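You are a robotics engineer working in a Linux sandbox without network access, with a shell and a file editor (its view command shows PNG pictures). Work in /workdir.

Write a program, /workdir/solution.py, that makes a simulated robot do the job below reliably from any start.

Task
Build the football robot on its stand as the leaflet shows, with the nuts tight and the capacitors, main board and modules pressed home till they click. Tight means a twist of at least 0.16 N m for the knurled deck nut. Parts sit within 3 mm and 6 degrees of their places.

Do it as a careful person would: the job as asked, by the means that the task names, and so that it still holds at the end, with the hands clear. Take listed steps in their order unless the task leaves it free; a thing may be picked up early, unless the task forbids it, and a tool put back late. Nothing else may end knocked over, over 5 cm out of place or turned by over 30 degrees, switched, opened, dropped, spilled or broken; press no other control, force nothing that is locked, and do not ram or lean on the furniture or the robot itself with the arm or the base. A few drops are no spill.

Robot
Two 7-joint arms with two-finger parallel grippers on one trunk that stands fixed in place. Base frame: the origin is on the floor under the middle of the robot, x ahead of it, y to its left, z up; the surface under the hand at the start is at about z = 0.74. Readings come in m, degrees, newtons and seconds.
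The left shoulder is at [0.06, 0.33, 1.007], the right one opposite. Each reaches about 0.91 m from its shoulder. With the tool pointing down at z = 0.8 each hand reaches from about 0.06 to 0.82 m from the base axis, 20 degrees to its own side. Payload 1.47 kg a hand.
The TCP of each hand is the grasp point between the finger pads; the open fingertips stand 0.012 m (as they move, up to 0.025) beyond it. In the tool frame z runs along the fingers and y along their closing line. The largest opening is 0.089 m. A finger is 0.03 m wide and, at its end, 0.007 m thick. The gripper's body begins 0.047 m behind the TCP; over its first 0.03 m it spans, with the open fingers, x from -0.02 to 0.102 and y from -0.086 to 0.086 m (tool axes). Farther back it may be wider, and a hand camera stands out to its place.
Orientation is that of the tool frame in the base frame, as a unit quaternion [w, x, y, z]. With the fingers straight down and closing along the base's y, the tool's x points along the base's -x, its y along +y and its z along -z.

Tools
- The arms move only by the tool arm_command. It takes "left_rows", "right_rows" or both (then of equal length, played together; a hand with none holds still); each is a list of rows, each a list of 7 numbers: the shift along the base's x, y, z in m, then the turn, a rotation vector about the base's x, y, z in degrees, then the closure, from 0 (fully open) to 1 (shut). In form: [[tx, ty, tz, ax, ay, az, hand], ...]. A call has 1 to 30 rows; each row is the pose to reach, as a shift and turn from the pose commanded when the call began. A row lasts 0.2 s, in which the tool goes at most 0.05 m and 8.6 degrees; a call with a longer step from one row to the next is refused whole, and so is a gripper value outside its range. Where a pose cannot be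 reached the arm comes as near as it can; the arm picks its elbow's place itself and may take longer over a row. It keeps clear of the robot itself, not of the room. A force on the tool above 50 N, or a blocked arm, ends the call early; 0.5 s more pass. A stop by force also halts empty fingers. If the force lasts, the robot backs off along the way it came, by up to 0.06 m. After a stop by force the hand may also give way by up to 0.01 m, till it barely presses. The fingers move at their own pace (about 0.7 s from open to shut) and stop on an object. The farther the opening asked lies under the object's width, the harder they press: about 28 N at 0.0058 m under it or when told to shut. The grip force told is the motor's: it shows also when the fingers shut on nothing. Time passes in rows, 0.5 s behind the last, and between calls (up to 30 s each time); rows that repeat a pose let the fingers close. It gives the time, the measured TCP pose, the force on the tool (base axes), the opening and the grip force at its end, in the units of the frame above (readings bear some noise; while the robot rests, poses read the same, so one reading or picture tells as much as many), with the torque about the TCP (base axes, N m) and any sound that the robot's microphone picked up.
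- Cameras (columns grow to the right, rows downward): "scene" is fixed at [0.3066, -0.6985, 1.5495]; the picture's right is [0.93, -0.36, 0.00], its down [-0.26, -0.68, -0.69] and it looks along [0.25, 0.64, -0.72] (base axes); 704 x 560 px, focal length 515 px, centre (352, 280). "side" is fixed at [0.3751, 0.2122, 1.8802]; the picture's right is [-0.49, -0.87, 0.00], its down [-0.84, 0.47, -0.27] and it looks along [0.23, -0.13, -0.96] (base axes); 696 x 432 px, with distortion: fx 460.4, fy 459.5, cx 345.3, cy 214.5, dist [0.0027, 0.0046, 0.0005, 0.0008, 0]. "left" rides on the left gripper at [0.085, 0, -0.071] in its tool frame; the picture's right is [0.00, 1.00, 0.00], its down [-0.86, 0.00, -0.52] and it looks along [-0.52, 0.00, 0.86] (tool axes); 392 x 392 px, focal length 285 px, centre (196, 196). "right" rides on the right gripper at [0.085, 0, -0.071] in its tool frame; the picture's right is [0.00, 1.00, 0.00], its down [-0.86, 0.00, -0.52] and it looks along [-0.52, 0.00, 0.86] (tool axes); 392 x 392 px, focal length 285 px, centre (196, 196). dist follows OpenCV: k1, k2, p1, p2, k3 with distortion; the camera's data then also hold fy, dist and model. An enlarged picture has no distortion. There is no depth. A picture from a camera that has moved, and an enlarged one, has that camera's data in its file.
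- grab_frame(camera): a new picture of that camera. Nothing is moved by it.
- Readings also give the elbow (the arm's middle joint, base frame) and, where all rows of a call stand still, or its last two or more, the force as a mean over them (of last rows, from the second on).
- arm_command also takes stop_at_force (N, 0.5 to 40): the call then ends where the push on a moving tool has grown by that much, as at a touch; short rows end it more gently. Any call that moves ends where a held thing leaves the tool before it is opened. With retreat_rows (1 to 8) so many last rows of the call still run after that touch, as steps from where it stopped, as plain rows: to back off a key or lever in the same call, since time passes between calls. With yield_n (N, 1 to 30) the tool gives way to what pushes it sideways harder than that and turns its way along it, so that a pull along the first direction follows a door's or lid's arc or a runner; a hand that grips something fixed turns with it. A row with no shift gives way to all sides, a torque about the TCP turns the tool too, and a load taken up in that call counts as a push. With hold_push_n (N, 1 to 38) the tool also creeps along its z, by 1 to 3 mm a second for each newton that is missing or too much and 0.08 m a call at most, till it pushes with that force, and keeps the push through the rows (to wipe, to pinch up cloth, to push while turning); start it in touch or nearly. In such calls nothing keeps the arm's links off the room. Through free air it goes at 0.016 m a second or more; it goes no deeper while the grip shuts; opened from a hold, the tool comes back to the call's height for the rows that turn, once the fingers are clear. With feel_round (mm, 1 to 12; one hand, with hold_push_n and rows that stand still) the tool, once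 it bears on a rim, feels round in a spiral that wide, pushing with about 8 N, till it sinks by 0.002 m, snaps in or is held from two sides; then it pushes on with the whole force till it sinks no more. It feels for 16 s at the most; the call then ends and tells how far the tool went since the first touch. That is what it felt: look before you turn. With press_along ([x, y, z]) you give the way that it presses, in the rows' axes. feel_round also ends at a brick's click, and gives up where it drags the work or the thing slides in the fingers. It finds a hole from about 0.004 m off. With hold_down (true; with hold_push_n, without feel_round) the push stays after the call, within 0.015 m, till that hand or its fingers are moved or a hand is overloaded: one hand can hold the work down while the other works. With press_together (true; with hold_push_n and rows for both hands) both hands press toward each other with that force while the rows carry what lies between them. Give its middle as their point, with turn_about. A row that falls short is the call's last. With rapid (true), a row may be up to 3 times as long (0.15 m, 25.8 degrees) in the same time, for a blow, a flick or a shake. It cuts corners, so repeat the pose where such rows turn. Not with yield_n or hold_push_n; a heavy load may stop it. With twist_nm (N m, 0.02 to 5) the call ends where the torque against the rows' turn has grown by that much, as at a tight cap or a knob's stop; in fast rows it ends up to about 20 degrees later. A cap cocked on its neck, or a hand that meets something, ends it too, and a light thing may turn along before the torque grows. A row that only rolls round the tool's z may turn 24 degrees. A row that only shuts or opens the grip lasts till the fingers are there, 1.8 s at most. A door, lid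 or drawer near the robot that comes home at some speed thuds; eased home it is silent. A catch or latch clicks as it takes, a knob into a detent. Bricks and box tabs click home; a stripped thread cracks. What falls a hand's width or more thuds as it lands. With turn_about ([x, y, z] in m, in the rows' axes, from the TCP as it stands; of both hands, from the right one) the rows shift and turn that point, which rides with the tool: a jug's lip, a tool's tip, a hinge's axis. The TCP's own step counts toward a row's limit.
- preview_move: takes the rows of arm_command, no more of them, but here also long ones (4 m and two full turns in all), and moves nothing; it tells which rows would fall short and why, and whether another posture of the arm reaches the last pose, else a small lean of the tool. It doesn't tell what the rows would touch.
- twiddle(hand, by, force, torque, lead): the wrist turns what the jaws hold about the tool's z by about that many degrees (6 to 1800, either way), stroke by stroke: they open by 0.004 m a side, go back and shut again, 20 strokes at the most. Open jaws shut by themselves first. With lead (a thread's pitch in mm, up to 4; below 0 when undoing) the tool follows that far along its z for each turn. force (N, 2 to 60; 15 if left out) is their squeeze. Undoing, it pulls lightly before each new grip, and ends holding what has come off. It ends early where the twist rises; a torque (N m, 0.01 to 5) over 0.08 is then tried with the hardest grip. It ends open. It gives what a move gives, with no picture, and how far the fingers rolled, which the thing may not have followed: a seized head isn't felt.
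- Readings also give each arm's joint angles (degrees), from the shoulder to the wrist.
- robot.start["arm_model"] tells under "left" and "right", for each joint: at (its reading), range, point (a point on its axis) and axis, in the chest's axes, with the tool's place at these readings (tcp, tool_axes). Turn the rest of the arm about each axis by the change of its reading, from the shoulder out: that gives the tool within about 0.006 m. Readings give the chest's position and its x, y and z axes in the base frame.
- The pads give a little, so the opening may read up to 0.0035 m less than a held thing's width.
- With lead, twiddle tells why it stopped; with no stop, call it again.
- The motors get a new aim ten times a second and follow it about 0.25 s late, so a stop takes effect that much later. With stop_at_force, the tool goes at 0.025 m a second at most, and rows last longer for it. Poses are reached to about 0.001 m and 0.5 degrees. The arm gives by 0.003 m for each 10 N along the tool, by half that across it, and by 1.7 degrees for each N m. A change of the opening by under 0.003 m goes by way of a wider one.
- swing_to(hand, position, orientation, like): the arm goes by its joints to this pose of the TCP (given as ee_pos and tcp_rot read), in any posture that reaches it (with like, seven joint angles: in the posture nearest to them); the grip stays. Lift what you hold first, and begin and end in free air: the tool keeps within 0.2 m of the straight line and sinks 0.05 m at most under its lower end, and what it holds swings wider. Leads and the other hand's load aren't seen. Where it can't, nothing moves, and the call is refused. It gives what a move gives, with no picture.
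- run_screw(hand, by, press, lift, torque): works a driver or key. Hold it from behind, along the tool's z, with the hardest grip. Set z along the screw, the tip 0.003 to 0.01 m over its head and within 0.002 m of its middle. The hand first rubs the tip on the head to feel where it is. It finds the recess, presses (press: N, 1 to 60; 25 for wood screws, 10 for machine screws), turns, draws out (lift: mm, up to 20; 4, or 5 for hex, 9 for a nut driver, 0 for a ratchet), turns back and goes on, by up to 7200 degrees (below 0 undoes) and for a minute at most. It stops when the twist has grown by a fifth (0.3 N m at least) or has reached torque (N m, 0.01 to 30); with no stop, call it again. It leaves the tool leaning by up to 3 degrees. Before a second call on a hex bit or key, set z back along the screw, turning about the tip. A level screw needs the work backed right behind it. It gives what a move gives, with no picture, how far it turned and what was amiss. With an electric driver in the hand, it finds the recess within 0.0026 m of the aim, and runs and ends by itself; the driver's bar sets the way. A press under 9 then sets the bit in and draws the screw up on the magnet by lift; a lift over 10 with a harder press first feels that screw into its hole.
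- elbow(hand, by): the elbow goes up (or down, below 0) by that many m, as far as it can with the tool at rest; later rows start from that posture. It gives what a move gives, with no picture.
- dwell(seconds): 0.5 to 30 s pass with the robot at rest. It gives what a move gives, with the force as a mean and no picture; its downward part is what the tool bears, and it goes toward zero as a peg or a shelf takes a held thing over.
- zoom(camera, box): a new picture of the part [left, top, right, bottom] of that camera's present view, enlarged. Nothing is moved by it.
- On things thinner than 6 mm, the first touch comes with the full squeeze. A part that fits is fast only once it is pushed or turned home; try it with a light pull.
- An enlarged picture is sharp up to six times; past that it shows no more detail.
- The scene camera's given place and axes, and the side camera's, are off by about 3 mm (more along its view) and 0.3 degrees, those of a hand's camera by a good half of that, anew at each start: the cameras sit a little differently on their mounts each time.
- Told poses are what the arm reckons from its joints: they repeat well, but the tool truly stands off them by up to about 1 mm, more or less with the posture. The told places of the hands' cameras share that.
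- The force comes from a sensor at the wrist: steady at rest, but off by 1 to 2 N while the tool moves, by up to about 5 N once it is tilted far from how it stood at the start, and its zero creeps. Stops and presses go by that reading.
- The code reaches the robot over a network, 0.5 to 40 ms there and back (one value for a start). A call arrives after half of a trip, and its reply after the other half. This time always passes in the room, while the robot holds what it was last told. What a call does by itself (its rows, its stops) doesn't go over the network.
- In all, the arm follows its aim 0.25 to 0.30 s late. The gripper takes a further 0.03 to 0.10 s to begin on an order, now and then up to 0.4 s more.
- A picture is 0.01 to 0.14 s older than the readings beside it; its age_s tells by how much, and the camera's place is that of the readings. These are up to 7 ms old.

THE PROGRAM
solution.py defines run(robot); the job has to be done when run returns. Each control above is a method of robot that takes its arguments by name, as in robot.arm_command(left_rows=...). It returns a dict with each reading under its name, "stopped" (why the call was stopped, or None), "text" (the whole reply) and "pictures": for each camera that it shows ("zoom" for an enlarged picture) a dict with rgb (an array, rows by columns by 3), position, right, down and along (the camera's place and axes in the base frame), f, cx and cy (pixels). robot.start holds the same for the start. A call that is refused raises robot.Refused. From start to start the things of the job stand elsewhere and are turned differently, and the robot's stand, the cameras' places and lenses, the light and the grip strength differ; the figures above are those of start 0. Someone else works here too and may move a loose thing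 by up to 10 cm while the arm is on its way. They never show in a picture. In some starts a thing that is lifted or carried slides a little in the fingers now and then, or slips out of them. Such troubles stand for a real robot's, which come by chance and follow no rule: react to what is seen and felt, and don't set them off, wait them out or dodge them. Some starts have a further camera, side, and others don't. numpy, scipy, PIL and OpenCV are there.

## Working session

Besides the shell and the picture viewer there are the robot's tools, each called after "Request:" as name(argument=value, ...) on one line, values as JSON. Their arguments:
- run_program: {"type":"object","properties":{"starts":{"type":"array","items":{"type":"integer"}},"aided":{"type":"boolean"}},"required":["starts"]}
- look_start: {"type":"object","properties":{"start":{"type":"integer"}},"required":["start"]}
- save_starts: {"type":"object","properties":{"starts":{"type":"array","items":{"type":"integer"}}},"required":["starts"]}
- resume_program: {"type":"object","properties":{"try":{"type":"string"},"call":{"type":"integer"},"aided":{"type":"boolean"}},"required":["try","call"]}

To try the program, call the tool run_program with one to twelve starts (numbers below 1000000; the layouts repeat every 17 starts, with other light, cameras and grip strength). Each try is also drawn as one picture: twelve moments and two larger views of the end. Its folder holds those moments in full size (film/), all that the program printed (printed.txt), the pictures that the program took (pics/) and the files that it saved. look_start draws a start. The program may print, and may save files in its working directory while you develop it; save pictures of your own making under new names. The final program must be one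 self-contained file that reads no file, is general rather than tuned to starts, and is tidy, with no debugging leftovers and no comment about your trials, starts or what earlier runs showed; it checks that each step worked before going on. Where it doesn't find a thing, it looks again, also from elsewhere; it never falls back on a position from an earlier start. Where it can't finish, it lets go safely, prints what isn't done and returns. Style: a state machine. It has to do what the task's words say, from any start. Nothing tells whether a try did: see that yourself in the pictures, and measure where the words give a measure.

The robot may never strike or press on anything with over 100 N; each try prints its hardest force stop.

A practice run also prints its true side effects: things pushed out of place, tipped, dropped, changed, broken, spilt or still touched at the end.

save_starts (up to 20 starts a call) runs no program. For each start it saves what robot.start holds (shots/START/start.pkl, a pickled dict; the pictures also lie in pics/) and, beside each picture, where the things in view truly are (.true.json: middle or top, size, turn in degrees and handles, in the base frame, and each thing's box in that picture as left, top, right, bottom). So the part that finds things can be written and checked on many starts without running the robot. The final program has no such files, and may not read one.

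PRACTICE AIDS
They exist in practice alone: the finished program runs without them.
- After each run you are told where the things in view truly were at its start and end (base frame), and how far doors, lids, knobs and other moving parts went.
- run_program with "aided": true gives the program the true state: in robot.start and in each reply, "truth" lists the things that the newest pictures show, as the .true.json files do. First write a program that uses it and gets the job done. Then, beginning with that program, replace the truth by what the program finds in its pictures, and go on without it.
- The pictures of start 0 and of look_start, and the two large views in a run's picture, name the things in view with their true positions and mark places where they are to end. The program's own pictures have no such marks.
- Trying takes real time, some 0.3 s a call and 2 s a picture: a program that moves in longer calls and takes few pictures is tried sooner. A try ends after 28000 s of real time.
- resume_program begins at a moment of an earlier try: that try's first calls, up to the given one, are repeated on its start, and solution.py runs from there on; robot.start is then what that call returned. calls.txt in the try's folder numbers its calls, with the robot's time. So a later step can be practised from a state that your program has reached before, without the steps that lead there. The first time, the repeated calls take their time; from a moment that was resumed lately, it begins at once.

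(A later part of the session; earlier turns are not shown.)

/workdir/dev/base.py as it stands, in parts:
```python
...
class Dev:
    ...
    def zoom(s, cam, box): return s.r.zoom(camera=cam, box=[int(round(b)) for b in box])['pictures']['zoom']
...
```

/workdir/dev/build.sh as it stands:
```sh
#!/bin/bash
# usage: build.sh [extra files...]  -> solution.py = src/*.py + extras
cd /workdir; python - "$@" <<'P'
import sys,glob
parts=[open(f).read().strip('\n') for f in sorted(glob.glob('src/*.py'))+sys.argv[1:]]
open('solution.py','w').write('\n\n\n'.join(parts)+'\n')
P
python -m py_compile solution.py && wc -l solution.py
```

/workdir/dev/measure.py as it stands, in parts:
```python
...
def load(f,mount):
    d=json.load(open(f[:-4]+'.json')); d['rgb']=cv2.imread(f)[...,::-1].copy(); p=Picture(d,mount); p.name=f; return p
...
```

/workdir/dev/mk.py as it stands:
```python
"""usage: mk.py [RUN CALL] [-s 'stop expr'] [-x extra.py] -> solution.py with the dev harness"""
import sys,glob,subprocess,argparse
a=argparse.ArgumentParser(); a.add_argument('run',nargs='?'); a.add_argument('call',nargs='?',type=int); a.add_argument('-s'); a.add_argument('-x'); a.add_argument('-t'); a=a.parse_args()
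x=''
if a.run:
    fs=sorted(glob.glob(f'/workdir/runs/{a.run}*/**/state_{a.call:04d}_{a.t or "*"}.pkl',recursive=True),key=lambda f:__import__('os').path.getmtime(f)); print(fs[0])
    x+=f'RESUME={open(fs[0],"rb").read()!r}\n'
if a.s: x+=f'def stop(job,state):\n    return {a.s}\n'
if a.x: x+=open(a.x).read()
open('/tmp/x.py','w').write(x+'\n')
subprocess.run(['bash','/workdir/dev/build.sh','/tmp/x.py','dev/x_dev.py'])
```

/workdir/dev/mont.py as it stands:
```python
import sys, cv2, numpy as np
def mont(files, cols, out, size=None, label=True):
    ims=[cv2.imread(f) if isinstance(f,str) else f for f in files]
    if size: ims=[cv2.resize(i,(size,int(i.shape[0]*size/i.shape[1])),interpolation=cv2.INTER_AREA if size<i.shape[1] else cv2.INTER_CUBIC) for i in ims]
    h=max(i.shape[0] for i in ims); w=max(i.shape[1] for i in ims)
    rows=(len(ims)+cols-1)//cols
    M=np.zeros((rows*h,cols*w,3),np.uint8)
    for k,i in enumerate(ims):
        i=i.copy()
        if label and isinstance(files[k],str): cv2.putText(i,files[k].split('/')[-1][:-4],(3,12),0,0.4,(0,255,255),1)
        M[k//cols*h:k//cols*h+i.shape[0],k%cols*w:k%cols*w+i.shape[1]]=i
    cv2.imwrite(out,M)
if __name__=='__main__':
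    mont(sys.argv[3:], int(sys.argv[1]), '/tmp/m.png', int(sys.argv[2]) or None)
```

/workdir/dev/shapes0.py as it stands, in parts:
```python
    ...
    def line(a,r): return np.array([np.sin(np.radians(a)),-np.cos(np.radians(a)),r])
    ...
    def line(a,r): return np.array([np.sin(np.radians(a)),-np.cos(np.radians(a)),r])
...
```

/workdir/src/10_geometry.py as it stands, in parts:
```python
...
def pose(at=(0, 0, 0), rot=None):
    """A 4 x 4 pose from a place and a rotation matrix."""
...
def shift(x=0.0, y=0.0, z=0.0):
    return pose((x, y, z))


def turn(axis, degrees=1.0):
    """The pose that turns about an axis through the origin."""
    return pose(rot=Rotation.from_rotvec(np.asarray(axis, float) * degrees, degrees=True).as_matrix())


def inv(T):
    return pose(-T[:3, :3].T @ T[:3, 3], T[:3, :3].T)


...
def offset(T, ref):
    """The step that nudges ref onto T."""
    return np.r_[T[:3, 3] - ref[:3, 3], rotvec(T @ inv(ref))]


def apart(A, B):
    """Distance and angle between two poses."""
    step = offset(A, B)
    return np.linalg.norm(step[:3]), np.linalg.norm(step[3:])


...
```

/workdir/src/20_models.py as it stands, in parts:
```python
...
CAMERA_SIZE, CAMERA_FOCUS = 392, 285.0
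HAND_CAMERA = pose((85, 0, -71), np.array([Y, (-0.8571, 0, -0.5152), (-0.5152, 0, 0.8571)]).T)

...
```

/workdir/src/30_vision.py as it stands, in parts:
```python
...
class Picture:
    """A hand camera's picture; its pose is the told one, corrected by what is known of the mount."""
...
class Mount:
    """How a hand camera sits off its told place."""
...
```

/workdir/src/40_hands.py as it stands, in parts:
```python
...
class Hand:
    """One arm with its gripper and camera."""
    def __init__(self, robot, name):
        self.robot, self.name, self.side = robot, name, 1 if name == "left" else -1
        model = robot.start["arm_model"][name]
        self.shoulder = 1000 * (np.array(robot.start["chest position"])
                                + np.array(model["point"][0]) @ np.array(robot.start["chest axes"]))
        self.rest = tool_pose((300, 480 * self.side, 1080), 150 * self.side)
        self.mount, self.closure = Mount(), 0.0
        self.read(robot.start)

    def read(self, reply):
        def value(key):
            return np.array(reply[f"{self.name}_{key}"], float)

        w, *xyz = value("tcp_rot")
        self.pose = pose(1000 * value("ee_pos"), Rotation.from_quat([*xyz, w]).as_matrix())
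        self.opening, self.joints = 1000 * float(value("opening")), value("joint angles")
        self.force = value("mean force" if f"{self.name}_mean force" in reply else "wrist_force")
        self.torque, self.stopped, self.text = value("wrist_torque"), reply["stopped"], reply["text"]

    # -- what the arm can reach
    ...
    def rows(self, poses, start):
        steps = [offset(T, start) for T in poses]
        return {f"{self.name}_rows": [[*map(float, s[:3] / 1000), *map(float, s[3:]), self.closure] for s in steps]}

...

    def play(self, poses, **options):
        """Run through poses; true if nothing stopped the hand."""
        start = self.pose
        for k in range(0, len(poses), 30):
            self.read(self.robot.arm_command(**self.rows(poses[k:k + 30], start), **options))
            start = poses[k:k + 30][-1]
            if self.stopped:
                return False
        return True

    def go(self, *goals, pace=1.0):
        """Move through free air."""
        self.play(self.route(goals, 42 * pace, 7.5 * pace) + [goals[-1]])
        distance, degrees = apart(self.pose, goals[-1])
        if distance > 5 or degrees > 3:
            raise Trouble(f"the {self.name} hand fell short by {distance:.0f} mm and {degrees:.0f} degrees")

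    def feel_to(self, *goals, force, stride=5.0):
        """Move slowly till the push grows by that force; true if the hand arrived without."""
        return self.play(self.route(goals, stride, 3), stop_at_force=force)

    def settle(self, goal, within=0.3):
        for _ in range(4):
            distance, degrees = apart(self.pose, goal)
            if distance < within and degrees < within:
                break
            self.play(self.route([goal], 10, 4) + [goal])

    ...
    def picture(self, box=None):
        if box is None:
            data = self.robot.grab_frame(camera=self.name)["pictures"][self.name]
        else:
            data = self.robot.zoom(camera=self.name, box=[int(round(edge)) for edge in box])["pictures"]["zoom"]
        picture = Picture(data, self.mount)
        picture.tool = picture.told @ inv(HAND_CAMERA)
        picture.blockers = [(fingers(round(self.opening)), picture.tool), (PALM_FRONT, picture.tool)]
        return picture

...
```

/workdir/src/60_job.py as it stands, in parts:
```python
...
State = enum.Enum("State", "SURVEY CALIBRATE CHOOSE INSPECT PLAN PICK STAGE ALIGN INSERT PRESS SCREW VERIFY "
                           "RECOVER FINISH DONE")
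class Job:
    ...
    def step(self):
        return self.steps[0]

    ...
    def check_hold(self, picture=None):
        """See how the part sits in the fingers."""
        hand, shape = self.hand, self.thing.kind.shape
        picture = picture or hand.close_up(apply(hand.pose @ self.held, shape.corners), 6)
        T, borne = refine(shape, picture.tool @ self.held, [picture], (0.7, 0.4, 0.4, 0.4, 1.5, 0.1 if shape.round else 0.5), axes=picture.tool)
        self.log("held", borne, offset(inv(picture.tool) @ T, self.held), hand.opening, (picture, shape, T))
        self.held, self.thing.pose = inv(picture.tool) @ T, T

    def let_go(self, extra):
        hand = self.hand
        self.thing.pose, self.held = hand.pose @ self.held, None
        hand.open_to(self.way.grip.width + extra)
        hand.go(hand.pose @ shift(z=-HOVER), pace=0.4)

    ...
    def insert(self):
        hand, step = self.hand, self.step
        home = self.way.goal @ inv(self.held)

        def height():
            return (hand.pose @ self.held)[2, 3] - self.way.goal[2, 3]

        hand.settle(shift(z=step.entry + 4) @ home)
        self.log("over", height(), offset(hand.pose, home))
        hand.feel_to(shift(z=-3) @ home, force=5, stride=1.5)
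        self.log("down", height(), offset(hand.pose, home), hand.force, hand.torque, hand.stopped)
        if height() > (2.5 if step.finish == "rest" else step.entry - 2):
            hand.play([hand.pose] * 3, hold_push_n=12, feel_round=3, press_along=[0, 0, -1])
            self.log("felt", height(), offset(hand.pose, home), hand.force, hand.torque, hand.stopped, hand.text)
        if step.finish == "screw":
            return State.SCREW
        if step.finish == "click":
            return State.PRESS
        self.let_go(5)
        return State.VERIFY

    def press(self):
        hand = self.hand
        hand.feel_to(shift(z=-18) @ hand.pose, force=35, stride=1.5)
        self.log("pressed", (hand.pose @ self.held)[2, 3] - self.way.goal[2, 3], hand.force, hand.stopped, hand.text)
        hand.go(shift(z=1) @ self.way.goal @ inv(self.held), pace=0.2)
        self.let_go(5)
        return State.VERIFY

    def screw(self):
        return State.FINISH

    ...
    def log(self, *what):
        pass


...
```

Request:
resume_program(try="010_start0", call=153, aided=true)

```text
start 0: the program ran to its end; ended at 793 s after 200 calls; force stops 0; side effects: none; picture: runs/011_start0/film.png
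truly, at the start (base frame, m): drive unit middle [0.79, 0.404, 0.759], turned 60.0 degrees; drive unit middle [0.433, 0.415, 0.759], turned 88.0 degrees; drive unit middle [0.508, 0.041, 0.768], turned 179.0 degrees; drive unit middle [0.411, 0.253, 0.759], turned 127.0 degrees; kicker solenoid middle [0.459, -0.076, 0.754], turned -147.0 degrees; dribbler head middle [0.546, -0.32, 0.767], turned 32.0 degrees; spacer sleeve middle [0.759, -0.188, 0.778], turned -88.0 degrees; spacer sleeve middle [0.76, -0.242, 0.778], turned -88.0 degrees; spacer sleeve middle [0.762, -0.297, 0.778], turned -88.0 degrees; deck plate middle [0.654, 0.169, 0.747], turned -101.0 degrees; battery pack middle [0.671, -0.446, 0.795], turned -90.0 degrees; kicker capacitor middle [0.486, -0.452, 0.765], turned -101.0 degrees; kicker capacitor middle [0.648, -0.176, 0.765], turned -56.0 degrees; knurled deck nut middle [0.598, -0.424, 0.747], turned 134.0 degrees; knurled deck nut middle [0.593, -0.196, 0.747], turned 66.0 degrees; knurled deck nut middle [0.495, -0.148, 0.747], turned -116.0 degrees
truly, at the end (base frame, m): drive unit middle [0.601, -0.108, 0.792], turned -121.0 degrees; drive unit middle [0.601, 0.005, 0.792], turned 121.0 degrees; drive unit middle [0.682, -0.097, 0.792], turned -44.0 degrees; drive unit middle [0.683, -0.005, 0.792], turned 44.0 degrees; kicker solenoid middle [0.608, -0.051, 0.782], turned -90.0 degrees; dribbler head middle [0.575, -0.051, 0.795], turned 89.0 degrees; spacer sleeve middle [0.759, -0.188, 0.778], turned -88.0 degrees; spacer sleeve middle [0.76, -0.242, 0.778], turned -88.0 degrees; spacer sleeve middle [0.762, -0.297, 0.778], turned -88.0 degrees; deck plate middle [0.654, 0.169, 0.747], turned -101.0 degrees; battery pack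 middle [0.671, -0.446, 0.795], turned -90.0 degrees; kicker capacitor middle [0.486, -0.452, 0.765], turned -101.0 degrees; kicker capacitor middle [0.637, -0.085, 0.793], turned -82.0 degrees; knurled deck nut middle [0.598, -0.424, 0.747], turned 134.0 degrees; knurled deck nut middle [0.593, -0.196, 0.747], turned 66.0 degrees; knurled deck nut middle [0.495, -0.148, 0.747], turned -116.0 degrees
VERIFY drive t315
     272 seated 0.65 [ 0.23 -0.35 -0.06 -0.02 -0.01  0.1 ]
272 CHOOSE drive t316
272 INSPECT drive t316
    [434. 414. 758.] merit 1.58 borne 0.67 [truth-est [-0.5  1.2  1. ] tilt 95/95 yaw 88.0/93]
278 PLAN drive t337
    left w56.6 p60 open 73 final False goal [488. 503. 743.]
278 PICK drive t338
     282 hover 0.59 [truth-est [-1.   1.8  0.7] tilt 95/95 yaw 88.0/92]
     288 grip 56.80 56.60 [-0.76  0.13 -0.18]
     290 held 0.54 [ 0.02 -0.01 -0.4  -0.04  0.1  -0.18] 56.80
290 STAGE drive t362
     292 held 0.55 [ 0.21 -0.   -0.24  0.02  0.01 -0.16] 56.80
     293 staged [-1.1 -0.4 -1.7] 738.96
295 INSPECT drive t377
    [488. 498. 767.] merit 1.58 borne 0.63 [truth-est [-0.4  1.2  0.7] tilt 13/13 yaw -100.0/-99]
301 PLAN drive t396
    left w36.4 p0 open 52 final True goal [605.  -1. 767.]
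301 PICK drive t396
     304 hover 0.65 [truth-est [-1.   1.1  0.7] tilt 13/13 yaw -100.0/-99]
     308 grip 36.40 36.40 [-0.83 -0.13 -0.24]
     310 held 0.58 [-0.98 -0.18 -0.29 -0.13  0.34 -0.02] 36.40
310 ALIGN drive t415
     314 held 0.52 [ 0.05 -0.03 -0.05 -0.04  0.06  0.04] 36.40
     315 frame 0.43 [-0.11 -0.28  0.16  0.03  0.01 -0.19]
315 INSERT drive t431
     319 over 11.15 [ 0.25  0.22 11.21  0.38  0.27 -0.23]
     320 down -0.14 [-0.15 -0.18 -0.19 -0.31  0.2   0.27] [-1.8  0.9  2.3] [ 0.02 -0.01 -0.03] None
322 VERIFY drive t444
     323 seated 0.57 [ 0.05 -0.75 -0.53  0.35  0.53  0.53]
323 CHOOSE capacitor t445
323 INSPECT capacitor t445
    [ 647. -177.  764.] merit 1.59 borne 0.61 [truth-est [0.8 1.  1.1] tilt 0/0 yaw -56.0/-94]
331 PLAN capacitor t470
    right w22 p0 open 38 final True goal [637. -85. 767.]
331 PICK capacitor t471
     334 hover 0.64 [truth-est [0.6 0.6 1.1] tilt 0/0 yaw -56.0/-94]
     338 grip 22.10 22 [-0.37 -0.17  0.39]
     340 held 0.53 [ 0.33 -0.54  0.02  0.13  0.06 -0.  ] 22.10
340 ALIGN capacitor t487
     343 held 0.40 [ 0.2  -0.18 -0.04  0.17  0.18 -0.  ] 22.10
     344 frame 0.52 [-0.54 -0.33 -0.12 -0.02 -0.01 -0.04]
344 INSERT capacitor t495
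     348 over 12.13 [-0.45 -0.18 12.12  0.13 -0.08  0.33]
     349 down 0.03 [-0.55  1.12  0.02  0.03 -0.21 -0.03] [-0.7  1.6  0. ] [-0.1  -0.05  0.02] stopped in row 12 (right hand): the force on the tool changed by as much as was asked; the commanded pose now lies on the row's line, as far along as the tool got
349 PRESS capacitor t506
     350 pressed -2.76 [-9.2  1.1 20.6] None 
press: the right hand fell short by 11 mm and 1 degrees
353 RECOVER capacitor t519
```

```bash
cd /workdir && grep -v "CHOOSE\|VERIFY\|PLAN \|PICK \|ALIGN\|INSERT" runs/011_start0/printed.txt | head -52 | cut -c1-330; tail -8 runs/011_start0/calls.txt; ls runs/011_start0/pics | tail -4
```

```text
153 INSPECT drive t0
    [412. 253. 759.] merit 1.54 borne 0.66 [truth-est [-0.6  0.1  0.5] tilt 95/95 yaw 127.0/129]
    left w56.6 p60 open 73 final False goal [540. 498. 743.]
     163 hover 0.61 [truth-est [-0.2 -0.4  0.8] tilt 95/95 yaw 127.0/129]
     165 grip 56.80 56.60 [-0.6  -0.07  0.82]
     167 held 0.56 [-0.25 -0.12 -0.25 -0.09  0.17  0.12] 56.80
167 STAGE drive t53
     170 held 0.57 [-0.03  0.   -0.23  0.01 -0.1  -0.02] 56.80
     171 staged [-0.3  0.1  1. ] 738.94
173 INSPECT drive t73
    [537. 499. 767.] merit 1.55 borne 0.62 [truth-est [-0.3  0.6  0.5] tilt 13/13 yaw 140.0/140]
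    left w36.4 p12 open 52 final True goal [677. -11. 767.]
     182 hover 0.61 [truth-est [-0.4  0.5  0.5] tilt 13/13 yaw 140.0/140]
     188 grip 36.40 36.40 [-0.73 -0.27  0.24]
     190 held 0.55 [ 0.22 -0.03 -0.08 -0.09  0.38  0.14] 36.40
     193 held 0.55 [ 0.02  0.02 -0.05 -0.01  0.03  0.09] 36.40
     194 frame 0.41 [ 0.5  -0.24  0.11  0.01 -0.    0.16]
     198 over 12.24 [-0.4   0.17 12.23 -0.02 -0.09 -0.18]
     199 down 0.53 [-0.3   0.27  0.43 -0.44  0.08 -0.22] [-0.7  0.2  0.2] [ 0.   -0.11  0.01] stopped in row 12 (left hand): the force on the tool changed by as much as was asked; the commanded pose now lies on the row's line, as far along as the tool got
     202 seated 0.61 [ 0.71 -0.91 -0.14 -0.2  -0.54 -0.17]
202 INSPECT drive t137
    [791. 404. 758.] merit 1.58 borne 0.68 [truth-est [-0.9  0.4  0.8] tilt 95/95 yaw 60.0/61]
    left w56.6 p-108 open 73 final False goal [550. 478. 753.]
     212 hover 0.58 [truth-est [-1.1  0.1  0.7] tilt 95/95 yaw 60.0/61]
     215 grip 56.80 56.60 [-0.23 -0.12 -0.2 ]
     217 held 0.62 [-0.37 -0.1  -0.58 -0.08  0.19 -0.04] 56.80
217 STAGE drive t181
     219 held 0.63 [ 0.06 -0.01 -0.14 -0.05 -0.09  0.02] 56.80
     220 staged [-0.3 -0.1 -2.1] 739.87
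222 INSPECT drive t196
    [538. 499. 758.] merit 1.60 borne 0.70 [truth-est [-0.1  0.8  0.7] tilt 95/95 yaw 120.0/118]
    left w56.6 p48 open 73 final False goal [538. 503. 743.]
     231 hover 0.61 [truth-est [-0.6  1.2  0.6] tilt 95/95 yaw 120.0/118]
     237 grip 56.80 56.60 [-0.59  0.01  0.54]
     239 held 0.54 [-0.47 -0.05 -0.52 -0.01 -0.53 -0.08] 56.80
239 STAGE drive t235
     241 held 0.49 [ 0.33 -0.05 -0.06 -0.01  0.72 -0.05] 56.80
     242 staged [-0.3 -0.6 -0.6] 738.92
244 INSPECT drive t252
    [539. 498. 767.] merit 1.59 borne 0.63 [truth-est [0.1 1.6 0.8] tilt 13/13 yaw -100.0/-100]
    left w36.4 p12 open 52 final True goal [ 605. -101.  767.]
     253 hover 0.63 [truth-est [-0.2  1.5  0.8] tilt 13/13 yaw -100.0/-100]
     259 grip 36.40 36.40 [-0.63 -0.02 -0.04]
     261 held 0.57 [-0.85 -0.1  -0.29  0.1   0.3  -0.25] 36.40
     264 held 0.51 [-0.01  0.04 -0.06  0.02 -0.01 -0.08] 36.40
     265 frame 0.37 [ 0.61 -0.76 -0.1   0.01 -0.01  0.02]
     267 over 11.15 [ 0.05 -0.15 11.1   0.07 -0.04  0.06]
     268 down 8.55 [-0.55  0.05  8.5   0.07 -0.04  0.06] [-0.9 -0.1 -2.2] [-0.03 -0.16  0.  ] stopped in row 6 (left hand): the force on the tool changed by as much as was asked; the commanded pose now lies on the row's line, as far along as the tool got
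     269 felt -0.03 [-0.95  0.25 -0.1   0.01 -0.26  0.07] [-2.8   1.64  3.11] [-0.05 -0.15  0.  ] stopped in row 3 (left hand): it sank and bears again, or is held from two sides; the commanded pose is now the measured one the left tool went since the first touch: [-0.0003, 0.0003, -0.0082] stopped in row 3 (left hand): it sank 
     272 seated 0.65 [ 0.23 -0.35 -0.06 -0.02 -0.01  0.1 ]
272 INSPECT drive t316
    [434. 414. 758.] merit 1.58 borne 0.67 [truth-est [-0.5  1.2  1. ] tilt 95/95 yaw 88.0/93]
346 780.8 s arm_command
347 781.7 s arm_command
348 782.6 s arm_command
349 785.5 s arm_command
350 788.6 s arm_command
351 789.6 s arm_command
352 791.4 s arm_command
353 793.3 s arm_command
385_zoom.json
385_zoom.png
386_zoom.json
386_zoom.png
```

```bash
cd /workdir && cat > /tmp/e1.py <<'E'
def before(job,state,spy):
    h=job.hand; home=job.way.goal@inv(job.held)
    h.settle(shift(z=3)@home)
    def row(dz,**k):
        r=spy.arm_command(**{h.name+'_rows':[[0,0,dz/1000,0,0,0,h.closure]]*3},**k); h.read(r); return r
    z=3
    for dz in [-1]*4+[-1.5]*8+[3]*5:
        z+=dz; r=row(dz); job.log(f'cmd {z}',offset(h.pose,home),h.force,h.torque,h.opening,h.text)
    print([k for k in r]); print(r['text'])
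    job.check_hold()
    return State.DONE
E
python dev/mk.py 011 344 -x /tmp/e1.py
```

```text
1737 solution.py
/workdir/runs/011_start0/state_0344_INSERT.pkl
```

Request:
resume_program(try="011_start0", call=344, aided=true)

```text
start 0: the program ran to its end; ended at 800 s after 20 calls; force stops 0; side effects: st can is still touched; picture: runs/012_start0/film.png
truly, at the start (base frame, m): drive unit middle [0.79, 0.404, 0.759], turned 60.0 degrees; drive unit middle [0.433, 0.415, 0.759], turned 88.0 degrees; drive unit middle [0.508, 0.041, 0.768], turned 179.0 degrees; drive unit middle [0.411, 0.253, 0.759], turned 127.0 degrees; kicker solenoid middle [0.459, -0.076, 0.754], turned -147.0 degrees; dribbler head middle [0.546, -0.32, 0.767], turned 32.0 degrees; spacer sleeve middle [0.759, -0.188, 0.778], turned -88.0 degrees; spacer sleeve middle [0.76, -0.242, 0.778], turned -88.0 degrees; spacer sleeve middle [0.762, -0.297, 0.778], turned -88.0 degrees; deck plate middle [0.654, 0.169, 0.747], turned -101.0 degrees; battery pack middle [0.671, -0.446, 0.795], turned -90.0 degrees; kicker capacitor middle [0.486, -0.452, 0.765], turned -101.0 degrees; kicker capacitor middle [0.648, -0.176, 0.765], turned -56.0 degrees; knurled deck nut middle [0.598, -0.424, 0.747], turned 134.0 degrees; knurled deck nut middle [0.593, -0.196, 0.747], turned 66.0 degrees; knurled deck nut middle [0.495, -0.148, 0.747], turned -116.0 degrees
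truly, at the end (base frame, m): drive unit middle [0.602, -0.108, 0.792], turned -121.0 degrees; drive unit middle [0.601, 0.005, 0.792], turned 121.0 degrees; drive unit middle [0.683, -0.097, 0.792], turned -44.0 degrees; drive unit middle [0.683, -0.005, 0.792], turned 44.0 degrees; kicker solenoid middle [0.608, -0.051, 0.782], turned -90.0 degrees; dribbler head middle [0.575, -0.051, 0.795], turned 89.0 degrees; spacer sleeve middle [0.759, -0.188, 0.778], turned -88.0 degrees; spacer sleeve middle [0.76, -0.242, 0.778], turned -88.0 degrees; spacer sleeve middle [0.762, -0.297, 0.778], turned -88.0 degrees; deck plate middle [0.654, 0.169, 0.747], turned -101.0 degrees; battery pack middle [0.671, -0.446, 0.795], turned -90.0 degrees; kicker capacitor middle [0.486, -0.452, 0.765], turned -101.0 degrees; kicker capacitor middle [0.637, -0.085, 0.793], turned -82.0 degrees; knurled deck nut middle [0.598, -0.424, 0.747], turned 134.0 degrees; knurled deck nut middle [0.593, -0.196, 0.747], turned 66.0 degrees; knurled deck nut middle [0.495, -0.148, 0.747], turned -116.0 degrees
  0.12 -0.    0.02  0.33] [-4.8   1.39  9.48] [0.01 0.03 0.05] 21.60 
     354 cmd -7.0 [-0.25  1.32  0.12 -0.    0.02  0.33] [-6.17  1.17 12.32] [0.02 0.06 0.08] 21.60 
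     355 cmd -8.5 [-0.15  1.32  0.12  0.01 -0.09  0.33] [-6.99  0.97 13.91] [0.03 0.07 0.09] 21.60 
     356 cmd -10.0 [-0.05  1.32  0.02  0.13 -0.08  0.44] [-8.43  0.78 16.61] [0.02 0.14 0.12] 21.60 
     357 cmd -11.5 [ 0.05  1.32  0.02  0.13 -0.08  0.44] [-9.17  0.51 18.34] [0.09 0.17 0.1 ] 21.60 
     358 cmd -13.0 [-0.05  1.32 -0.28  0.14 -0.19  0.33] [-7.2   0.45 18.95] [0.05 0.14 0.08] 21.60 
     359 cmd -10.0 [ 0.05  1.32 -0.28  0.14 -0.19  0.33] [-5.94  0.65 16.11] [0.07 0.09 0.1 ] 21.60 
     360 cmd -7.0 [ 0.05  1.32 -0.28  0.14 -0.19  0.21] [-3.83  0.99 11.62] [0.06 0.03 0.04] 21.60 
     361 cmd -4.0 [ 0.15  1.32 -0.18  0.14 -0.19  0.21] [-1.73  1.39  6.91] [ 0.07 -0.05 -0.01] 21.60 
     362 cmd -1.0 [ 0.05  1.42 -0.18  0.13 -0.08  0.21] [0.49 2.27 2.43] [ 0.1  -0.08  0.  ] 21.60 
     363 cmd 2.0 [-0.05  1.42 -0.18  0.14 -0.19  0.21] [ 4.21  3.87 -2.4 ] [ 0.13 -0.18 -0.03] 21.60 
['stopped', 'text', 'time', 'left_ee_pos', 'left_tcp_rot', 'left_wrist_force', 'left_mean force', 'left_wrist_torque', 'left_opening', 'left_finger_force', 'left_joint angles', 'left_elbow', 'right_ee_pos', 'right_tcp_rot', 'right_wrist_force', 'right_mean force', 'right_wrist_torque', 'right_opening', 'right_finger_force', 'right_joint angles', 'right_elbow', "right joints allow a turn about the tool's z of", 'chest position', 'chest axes', 'truth', 'pictures']
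time: 800.2
left_ee_pos: [0.2999, 0.4809, 1.0796]
left_tcp_rot: [-0.002, 0.966, -0.26, -0.002]
left_wrist_force: [-0.8, -0.1, -0.8]
left_mean force: [-0.81, -0.18, -0.82]
left_wrist_torque: [0.01, -0.13, -0.02]
left_opening: 0.0409
left_finger_force: 0.0
left_joint angles: [-20.2, -38.5, -7.9, 131.5, -5.3, 86.9, -56.2]
left_elbow: [-0.0761, 0.2879, 1.2691]
right_ee_pos: [0.6366, -0.0843, 0.8322]
right_tcp_rot: [0.002, 0.991, 0.132, -0.001]
right_wrist_force: [4.0, 3.8, -2.2]
right_mean force: [4.21, 3.87, -2.4]
right_wrist_torque: [0.13, -0.18, -0.03]
right_opening: 0.0216
right_finger_force: 28.0
right_joint angles: [68.3, 70.9, -79.1, 80.5, 68.9, 83.0, -24.2]
right_elbow: [0.2109, -0.0891, 1.094]
right joints allow a turn about the tool's z of: [200.0, -180.0]
chest position: [0.0001, 0.0001, 1.007]
chest axes: [[1.0, 0.0, -0.0002], [0.0, 1.0, -0.0001], [0.0002, 0.0001, 1.0]]
     364 held 0.40 [-0.29 -0.02 -0.17  0.02 -0.01 -0.  ] 21.60
```

```bash
cd /workdir && head -10 runs/012_start0/printed.txt | cut -c1-250; ls runs/012_start0 runs/012_start0/pics; sed -n 344,370p runs/012_start0/calls.txt; python dev/mont.py 3 500 runs/012_start0/v_*.jpg runs/011_start0/v_034*.jpg
```

```text
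     347 cmd 2 [-0.25  0.02  2.62  0.13 -0.08  0.1 ] [-0.19  1.4   0.38] [ 0.11 -0.05  0.  ] 22.10 
     348 cmd 1 [-0.05  0.12  1.52  0.01 -0.1   0.1 ] [-0.19  0.78  0.32] [ 0.1  -0.04  0.01] 22.10 
     349 cmd 0 [-0.05  0.22  1.12  0.01 -0.1   0.1 ] [-0.52  0.26  1.68] [ 0.05 -0.07  0.01] 22.10 
     350 cmd -1 [-0.45  1.32  0.12 -0.11  0.    0.21] [-1.25  1.34  3.11] [-0.07 -0.02  0.02] 21.60 heard: snap
     351 cmd -2.5 [-0.35  1.32  0.12 -0.11  0.    0.21] [-2.57  1.84  4.83] [-0.03  0.    0.02] 21.60 
     352 cmd -4.0 [-0.35  1.32  0.12 -0.11  0.    0.33] [-4.08  1.58  7.86] [-0.01  0.03  0.05] 21.60 
     353 cmd -5.5 [-0.25  1.32  0.12 -0.    0.02  0.33] [-4.8   1.39  9.48] [0.01 0.03 0.05] 21.60 
     354 cmd -7.0 [-0.25  1.32  0.12 -0.    0.02  0.33] [-6.17  1.17 12.32] [0.02 0.06 0.08] 21.60 
     355 cmd -8.5 [-0.15  1.32  0.12  0.01 -0.09  0.33] [-6.99  0.97 13.91] [0.03 0.07 0.09] 21.60 
     356 cmd -10.0 [-0.05  1.32  0.02  0.13 -0.08  0.44] [-8.43  0.78 16.61] [0.02 0.14 0.12] 21.60 
runs/012_start0:
calls.txt
film
film.png
pics
printed.txt
solution.py
v_0364_held.jpg

runs/012_start0/pics:
388_zoom.json
388_zoom.png
409_zoom.json
409_zoom.png
344 778.7 s zoom
345 780.0 s arm_command
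346 780.9 s arm_command
347 782.1 s arm_command
348 783.2 s arm_command
349 784.3 s arm_command
350 785.5 s arm_command
351 786.6 s arm_command
352 787.7 s arm_command
353 788.9 s arm_command
354 790.0 s arm_command
355 791.1 s arm_command
356 792.3 s arm_command
357 793.4 s arm_command
358 794.5 s arm_command
359 795.7 s arm_command
360 796.8 s arm_command
361 797.9 s arm_command
362 799.1 s arm_command
363 800.2 s arm_command
364 800.2 s zoom
```

View /tmp/m.png

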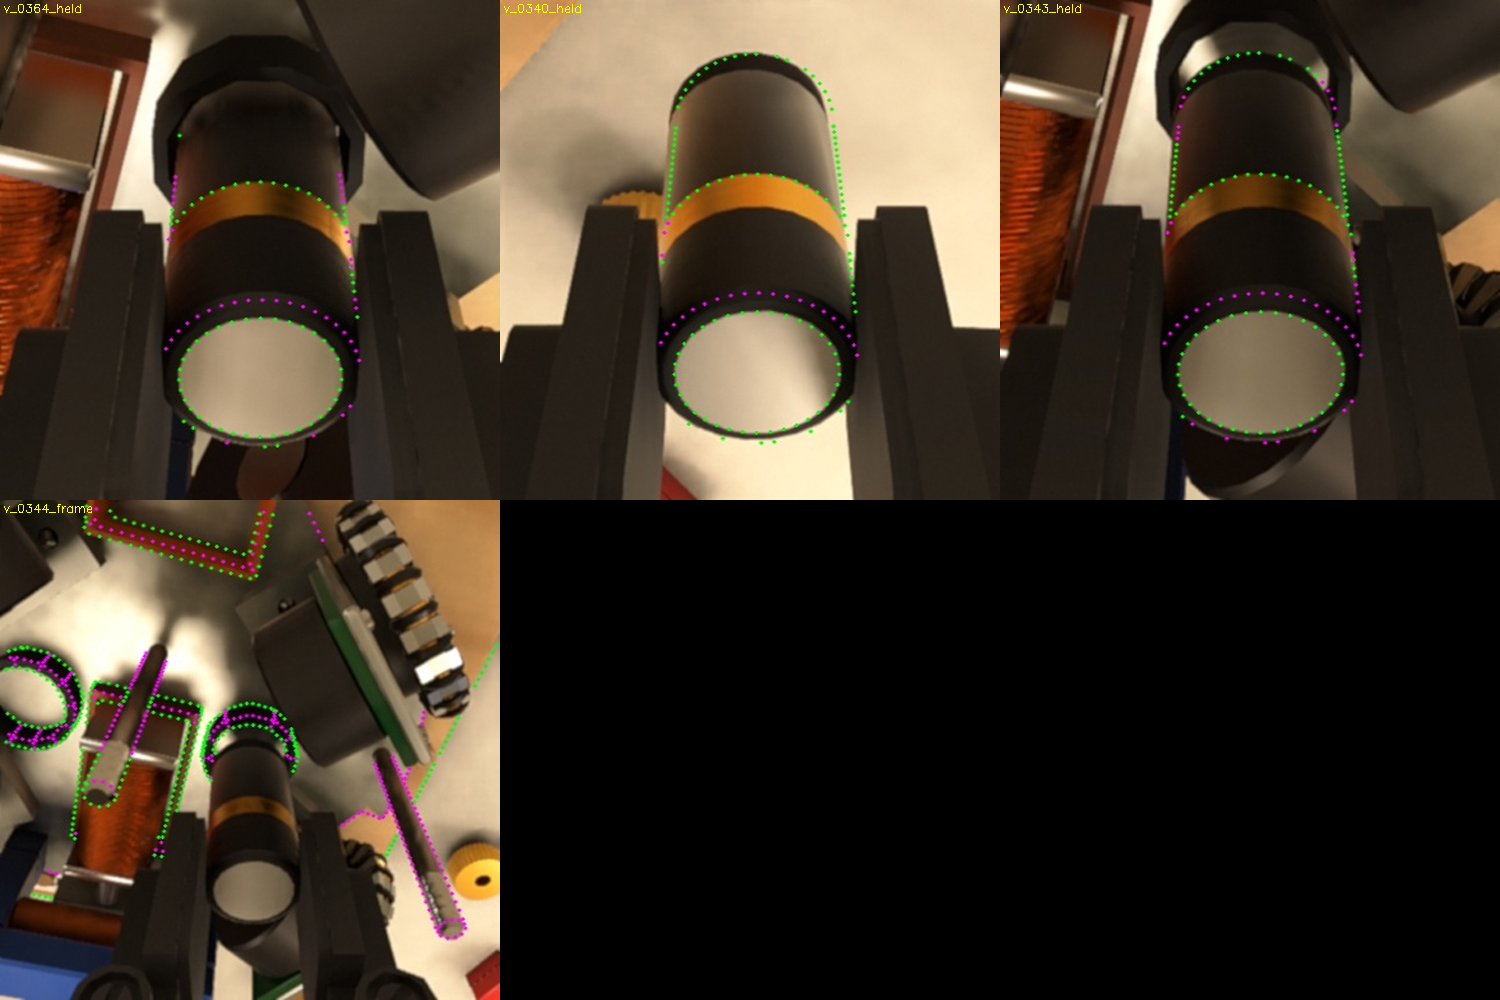

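```bash
cd /workdir && cat > /tmp/t.py <<'E'
exec(open('/workdir/dev/data.py').read())
for f in sorted(glob.glob('/workdir/src/4*.py')): exec(open(f).read())
for n in range(0,17,2):
    class R: start=pickle.load(open(f'/workdir/shots/{n}/start.pkl','rb'))
    for name in('left','right'):
        h=Hand(R,name); d=R.start['pictures'][name]; p=Picture(d,Mount())
        print(n,name,offset(inv(h.pose)@p.told,HAND_CAMERA),d['f'],d['cx'],d['cy'],d['rgb'].shape, [k for k in d if k not in('rgb','position','right','down','along','f','cx','cy')])
print(d['position'])
E
python /tmp/t.py; cat runs/012_start0/pics/409_zoom.json
```

```text
0 left [-0.86 -0.86  1.17  0.11 -0.11 -0.07] 285.1 196.0 196.0 (392, 392, 3) ['age_s']
0 right [-0.4  -1.34  1.1   0.02 -0.06 -0.07] 285.1 196.0 196.0 (392, 392, 3) ['age_s']
2 left [ 1.2   1.1   0.9   0.04 -0.12 -0.02] 285.1 196.0 196.0 (392, 392, 3) ['age_s']
2 right [ 0.3   1.33  0.9  -0.   -0.09 -0.08] 285.1 196.0 196.0 (392, 392, 3) ['age_s']
4 left [ 1.   -0.9   1.5   0.   -0.18  0.02] 285.1 196.0 196.0 (392, 392, 3) ['age_s']
4 right [ 1.2  -0.1   1.1   0.06 -0.12  0.01] 285.1 196.0 196.0 (392, 392, 3) ['age_s']
6 left [ 0.8   0.83  1.    0.01 -0.12 -0.09] 285.1 196.0 196.0 (392, 392, 3) ['age_s']
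6 right [-0.2   1.    0.9  -0.01 -0.13  0.01] 285.1 196.0 196.0 (392, 392, 3) ['age_s']
8 left [ 1.1  -0.54  1.4  -0.01 -0.14 -0.01] 285.1 196.0 196.0 (392, 392, 3) ['age_s']
8 right [ 1.36  0.6   0.63  0.01 -0.04  0.01] 285.1 196.0 196.0 (392, 392, 3) ['age_s']
10 left [-0.    1.3   1.1  -0.07 -0.12  0.09] 285.1 196.0 196.0 (392, 392, 3) ['age_s']
10 right [-0.84  1.13  0.63 -0.11 -0.1   0.12] 285.1 196.0 196.0 (392, 392, 3) ['age_s']
12 left [ 0.6   0.83  0.9  -0.04 -0.16  0.06] 285.1 196.0 196.0 (392, 392, 3) ['age_s']
12 right [-0.14  0.77  0.83  0.04 -0.11  0.04] 285.1 196.0 196.0 (392, 392, 3) ['age_s']
14 left [-0.5   1.    0.8   0.01 -0.13  0.  ] 285.1 196.0 196.0 (392, 392, 3) ['age_s']
14 right [-1.1   0.43  1.1  -0.07 -0.17 -0.06] 285.1 196.0 196.0 (392, 392, 3) ['age_s']
16 left [-0.8   0.5   0.7   0.06 -0.15 -0.06] 285.1 196.0 196.0 (392, 392, 3) ['age_s']
16 right [-0.9  -0.2   1.    0.   -0.17 -0.06] 285.1 196.0 196.0 (392, 392, 3) ['age_s']
[ 0.34 -0.19  1.09]
{"position": [0.7194, -0.0632, 0.9021], "right": [0.2625, -0.9649, 0.0043], "down": [-0.8247, -0.2221, 0.5202], "along": [-0.501, -0.1401, -0.854], "f": 887.1, "cx": 199.1, "cy": 84.0, "age_s": 0.018}
```

```bash
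cd /workdir && cat > /tmp/t.py <<'E'
exec(open('/workdir/dev/data.py').read())
for f in sorted(glob.glob('/workdir/src/4*.py')): exec(open(f).read())
for run in('010_start0','011_start0'):
  pics=[load(f,Mount()) for f in sorted(glob.glob(f'/workdir/runs/{run}/pics/*zoom.png'))]
  for f in sorted(glob.glob(f'/workdir/runs/{run}/state*')):
    if not any(k in f for k in('INSERT','PLAN','ALIGN','STAGE')): continue
    d=pickle.load(open(f,'rb'))
    class R: start=d['start']
    h=Hand(R,('left','right')[d['hand']]); h.read(d['last'])
    p=min(pics,key=lambda p:sum(apart(inv(h.pose)@p.told,HAND_CAMERA)))
    print(f[-20:],h.name,offset(inv(h.pose)@p.told,HAND_CAMERA),offset(inv(h.pose)@p.told@d['mounts'][d['hand']],HAND_CAMERA))
E
python /tmp/t.py
```

```text
/state_0069_PLAN.pkl right [ 1.17  0.36  0.42 -0.05 -0.04 -0.09] [ 2.02 -0.73 -0.32  0.02 -0.05 -0.13]
state_0080_ALIGN.pkl right [ 1.27  0.6   0.98 -0.07 -0.11 -0.02] [ 2.12 -0.5   0.24 -0.   -0.13 -0.06]
tate_0084_INSERT.pkl right [ 0.16  1.55  1.05 -0.08 -0.28 -0.06] [ 1.01  0.45  0.32 -0.02 -0.29 -0.1 ]
/state_0099_PLAN.pkl right [-1.14 -0.11  1.25  0.17 -0.15 -0.14] [-0.29 -1.2   0.51  0.23 -0.17 -0.18]
state_0110_ALIGN.pkl right [-0.56  1.32  0.72 -0.11 -0.19 -0.17] [ 0.29  0.22 -0.01 -0.04 -0.21 -0.21]
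tate_0114_INSERT.pkl right [-1.3   0.2   0.84  0.06 -0.12 -0.02] [-0.46 -0.89  0.1   0.12 -0.14 -0.06]
/state_0129_PLAN.pkl left [-0.28  1.34  1.   -0.02 -0.15 -0.13] [ 1.14  1.97  1.62 -0.15 -0.35 -0.16]
state_0142_ALIGN.pkl right [ 1.4  -0.43  1.11 -0.04 -0.07 -0.12] [ 2.24 -1.52  0.37  0.03 -0.09 -0.16]
tate_0147_INSERT.pkl right [-0.47  0.91  0.83  0.05 -0.17 -0.11] [ 0.37 -0.18  0.09  0.11 -0.18 -0.15]
/state_0160_PLAN.pkl left [-0.59  1.07  0.88 -0.02 -0.12 -0.11] [ 0.83  1.7   1.5  -0.14 -0.32 -0.14]
state_0167_STAGE.pkl left [-0.73  0.46  1.57 -0.08 -0.11 -0.13] [ 0.69  1.08  2.2  -0.21 -0.31 -0.16]
/state_0179_PLAN.pkl left [-0.7   0.43  1.26  0.01 -0.13 -0.12] [ 0.72  1.06  1.88 -0.11 -0.32 -0.15]
state_0190_ALIGN.pkl left [-0.1   1.    0.84 -0.04 -0.18 -0.14] [ 1.32  1.63  1.47 -0.16 -0.38 -0.17]
tate_0194_INSERT.pkl left [ 1.12  0.17  1.29 -0.03 -0.14 -0.02] [ 2.54  0.8   1.91 -0.15 -0.33 -0.04]
/state_0208_PLAN.pkl left [-0.01  0.82  1.82  0.05 -0.13 -0.08] [ 1.4   1.45  2.44 -0.08 -0.33 -0.11]
state_0217_STAGE.pkl left [ 0.46 -1.02  0.96 -0.   -0.09 -0.05] [ 1.88 -0.39  1.58 -0.13 -0.28 -0.08]
/state_0228_PLAN.pkl left [-0.75  0.42  1.18  0.07 -0.12 -0.09] [ 0.67  1.05  1.8  -0.05 -0.32 -0.12]
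state_0239_STAGE.pkl left [-0.03  0.3   1.92 -0.08 -0.19 -0.08] [ 1.39  0.93  2.54 -0.21 -0.38 -0.1 ]
/state_0250_PLAN.pkl left [ 0.96 -1.11  1.04 -0.13  0.04  0.02] [ 2.37 -0.48  1.66 -0.26 -0.15 -0.01]
state_0261_ALIGN.pkl left [ 1.09  0.3   1.49 -0.14 -0.14 -0.09] [ 2.51  0.93  2.11 -0.26 -0.34 -0.12]
tate_0265_INSERT.pkl left [ 1.23  0.12  1.26 -0.09 -0.13 -0.03] [ 2.64  0.74  1.88 -0.22 -0.32 -0.06]
/state_0278_PLAN.pkl left [ 1.07 -0.76  0.8  -0.   -0.1  -0.07] [ 2.49 -0.13  1.42 -0.13 -0.29 -0.1 ]
state_0290_STAGE.pkl left [-0.55  0.71  1.44 -0.12 -0.2  -0.12] [ 0.87  1.34  2.07 -0.25 -0.4  -0.14]
/state_0301_PLAN.pkl left [ 1.25 -1.01  0.72 -0.12 -0.12  0.  ] [ 2.66 -0.38  1.34 -0.25 -0.31 -0.02]
state_0310_ALIGN.pkl left [ 1.16  0.53  1.28 -0.01 -0.17 -0.06] [ 2.58  1.16  1.9  -0.14 -0.36 -0.09]
tate_0315_INSERT.pkl left [-0.53 -0.94  1.27  0.03 -0.09 -0.12] [ 0.89 -0.32  1.89 -0.09 -0.29 -0.15]
/state_0331_PLAN.pkl right [ 1.38 -0.28  0.59 -0.16 -0.07 -0.07] [ 2.22 -1.38 -0.14 -0.1  -0.09 -0.11]
state_0340_ALIGN.pkl right [-0.58  1.54  0.95  0.04 -0.14 -0.04] [ 0.26  0.44  0.22  0.1  -0.16 -0.08]
tate_0344_INSERT.pkl right [ 0.1   1.25  1.   -0.02 -0.21 -0.1 ] [ 0.94  0.16  0.27  0.05 -0.23 -0.14]
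```

```bash
cd /workdir && sed -i 's/    print(f\[-20:\].*/    print(f[-20:],h.name,offset(p.told,h.pose@HAND_CAMERA),h.pose[:3,3].round(0),round(heading(h.pose[:3,0])),round(angle(h.pose[:3,2],-Z)),h.joints[6], "open",round(h.opening))/' /tmp/t.py && python /tmp/t.py | sort -k2,2 -s
```

```text
/state_0129_PLAN.pkl left [ 0.92 -1.08 -0.92 -0.13  0.08  0.13] [533.  82. 941.] 60 12 61.2 open 89
/state_0160_PLAN.pkl left [ 0.93 -0.93 -0.74 -0.12  0.03  0.11] [421. 300. 932.] 80 12 97.6 open 89
state_0167_STAGE.pkl left [ 1.27 -0.93 -0.87 -0.09 -0.06  0.15] [407. 259. 831.] 127 35 120.6 open 57
/state_0179_PLAN.pkl left [ 0.85 -0.6  -1.09 -0.13 -0.03  0.12] [513. 542. 942.] 120 12 102.0 open 66
state_0190_ALIGN.pkl left [ 0.65 -0.43 -1.06 -0.15  0.04  0.17] [539. 494. 839.] 48 18 73.9 open 36
tate_0194_INSERT.pkl left [ 0.82 -1.09 -1.04  0.08  0.12  0.01] [682.  -1. 834.] -46 12 8.1 open 36
/state_0208_PLAN.pkl left [ 1.12 -0.99 -1.32 -0.1   0.13  0.02] [748. 467. 923.] 54 24 58.5 open 41
state_0217_STAGE.pkl left [ 0.76 -0.72 -1.03  0.07 -0.05  0.05] [788. 399. 833.] -120 13 -101.6 open 57
/state_0228_PLAN.pkl left [ 0.85 -0.64 -0.99 -0.15  0.02  0.08] [513. 543. 934.] 120 12 96.6 open 66
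state_0239_STAGE.pkl left [ 0.98 -1.07 -1.29 -0.16 -0.09  0.11] [534. 506. 829.] 120 47 76.3 open 57
/state_0250_PLAN.pkl left [ 1.23 -0.51 -1.21 -0.07  0.12  0.01] [547. 451. 943.] -80 12 -85.3 open 66
state_0261_ALIGN.pkl left [ 1.25 -0.83 -1.13 -0.12  0.18  0.02] [537. 504. 839.] -8 18 -61.6 open 36
tate_0265_INSERT.pkl left [ 1.18 -0.85 -0.99 -0.02  0.16  0.01] [ 598. -109.  834.] -31 12 5.1 open 36
/state_0278_PLAN.pkl left [ 0.9  -0.73 -1.01  0.1   0.01  0.07] [444. 365. 932.] -80 12 -67.0 open 41
state_0290_STAGE.pkl left [ 0.68 -1.3  -0.86 -0.21 -0.03  0.16] [434. 419. 830.] 88 35 31.7 open 57
/state_0301_PLAN.pkl left [ 1.18 -0.88 -0.96  0.1   0.14  0.02] [496. 451. 942.] -80 12 -82.6 open 66
state_0310_ALIGN.pkl left [ 1.01 -0.99 -1.13  0.02  0.18  0.02] [489. 503. 840.] -9 13 -47.1 open 36
tate_0315_INSERT.pkl left [ 0.96 -0.53 -1.27  0.02 -0.1   0.12] [599.   7. 834.] -149 1 -111.6 open 36
/state_0069_PLAN.pkl right [ 0.21 -1.1  -0.66  0.02  0.04  0.1 ] [ 484. -120.  928.] -60 12 39.7 open 89
state_0080_ALIGN.pkl right [ 0.19 -1.4  -0.97  0.05  0.12  0.01] [463. -85. 819.] -56 1 41.4 open 26
tate_0084_INSERT.pkl right [ 0.18 -1.54 -1.05 -0.08  0.28  0.06] [618. -51. 817.] 0 1 -6.5 open 26
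/state_0099_PLAN.pkl right [ 0.14 -1.37 -0.99 -0.18  0.16  0.1 ] [ 539. -273.  940.] 100 12 -106.9 open 29
state_0110_ALIGN.pkl right [ 0.23 -1.41 -0.73 -0.19  0.1   0.17] [ 546. -320.  848.] 32 0 -64.6 open 16
tate_0114_INSERT.pkl right [ 0.2  -1.3  -0.84 -0.12  0.06  0.02] [576. -52. 846.] 90 0 -88.4 open 16
state_0142_ALIGN.pkl right [ 0.14 -1.4  -1.18  0.1   0.04  0.1 ] [511.  39. 839.] -91 13 93.4 open 36
tate_0147_INSERT.pkl right [ 0.33 -0.97 -0.83 -0.09  0.15  0.11] [685. -98. 834.] 46 0 -52.9 open 36
/state_0331_PLAN.pkl right [ 0.7  -1.11 -0.78  0.02  0.15  0.12] [ 613. -238.  933.] -77 20 40.4 open 41
state_0340_ALIGN.pkl right [ 0.56 -1.55 -0.94 -0.06  0.13  0.04] [ 648. -176.  850.] 41 0 -59.0 open 22
tate_0344_INSERT.pkl right [ 0.42 -1.19 -1.   -0.07  0.2   0.1 ] [637. -85. 849.] 15 0 -23.9 open 22
```

```bash
cd /workdir
python - <<'E'
p='src/40_hands.py'; s=open(p).read()
s=s.replace('''        self.mount, self.closure = Mount(), 0.0
        self.read(robot.start)
''','''        self.mount, self.closure, self.heard = Mount(), 0.0, []
        self.read(robot.start)
        self.aim = self.pose
''')
s=s.replace('''        self.torque, self.stopped, self.text = value("wrist_torque"), reply["stopped"], reply["text"]
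''','''        self.elbow, self.torque = 1000 * value("elbow"), value("wrist_torque")
        self.stopped, self.text = reply["stopped"], reply["text"]
        self.heard += [line for line in self.text.splitlines() if line.startswith("heard")]
''')
old=s[s.index("    def play(self"):s.index("    def go(self")]
new='''    def play(self, poses, **options):
        """Run through poses; true if nothing stopped the hand."""
        start = self.pose if max(apart(self.aim, self.pose)) < 2 else self.aim
        for k in range(0, len(poses), 30):
            self.read(self.robot.arm_command(**self.rows(poses[k:k + 30], start), **options))
            start = poses[k:k + 30][-1]
            self.aim = self.pose if self.stopped or "commanded pose" in self.text or "hold_push_n" in options else start
            if self.stopped:
                return False
        return True

'''
s=s.replace(old,new)
s=s.replace('''        picture = Picture(data, self.mount)
        picture.tool = picture.told @ inv(HAND_CAMERA)
''','''        picture = Picture(data, self.mount)
        picture.tool = pose(self.pose[:3, 3], (picture.told @ inv(HAND_CAMERA))[:3, :3])
        picture.told = picture.tool @ HAND_CAMERA
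''')
open(p,'w').write(s)
p='src/20_models.py'; s=open(p).read()
s=s.replace("np.array([Y, (-0.8571, 0, -0.5152), (-0.5152, 0, 0.8571)]).T)","turn(Y, -31.13)[:3, :3] @ turn(Z, 90)[:3, :3])")
open(p,'w').write(s)
p='src/60_job.py'; s=open(p).read()
old=s[s.index("    def press(self)"):s.index("    def screw(self)")]
new='''    def press(self):
        hand = self.hand
        if not hand.heard:
            hand.feel_to(shift(z=-18) @ hand.pose, force=15, stride=1.5)
        self.log("pressed", (hand.pose @ self.held)[2, 3] - self.way.goal[2, 3], hand.force, hand.stopped, hand.heard)
        self.let_go(5)
        return State.VERIFY

'''
s=s.replace(old,new)
s=s.replace('''        hand.settle(shift(z=step.entry + 4) @ home)
''','''        hand.settle(shift(z=step.entry + 4) @ home)
        hand.heard.clear()
''')
s=s.replace('''hand.force, hand.torque, hand.stopped)
        if height''','''hand.force, bool(hand.stopped), hand.heard, hand.elbow.round())
        if height''')
s=s.replace("hand.force, hand.torque, hand.stopped, hand.text)","hand.force, hand.text)")
open(p,'w').write(s)
E
cat > /tmp/t.py <<'E'
exec(open('/workdir/dev/data.py').read())
print(HAND_CAMERA)
E
python /tmp/t.py
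cat > /tmp/e1.py <<'E'
def before(job,state,spy):
    for t in job.scene.things: t.pose=shift(-0.6,1.1,1.0)@t.pose
    for h in job.hands: h.aim=h.pose
    print(list(spy.zoom(camera='left',box=[0,0,100,100])))
E
sed -i 's/h.closure=c; h.read(d\[.last.\])/h.closure=c; h.read(d["last"]); h.aim=h.pose/' dev/x_dev.py
python dev/mk.py 011 323 -t CHOOSE -x /tmp/e1.py -s "state is State.SCREW"
```

```text
[[  0.    -0.86  -0.52  85.  ]
 [  1.     0.     0.     0.  ]
 [  0.    -0.52   0.86 -71.  ]
 [  0.     0.     0.     1.  ]]
1738 solution.py
/workdir/runs/011_start0/state_0323_CHOOSE.pkl
```

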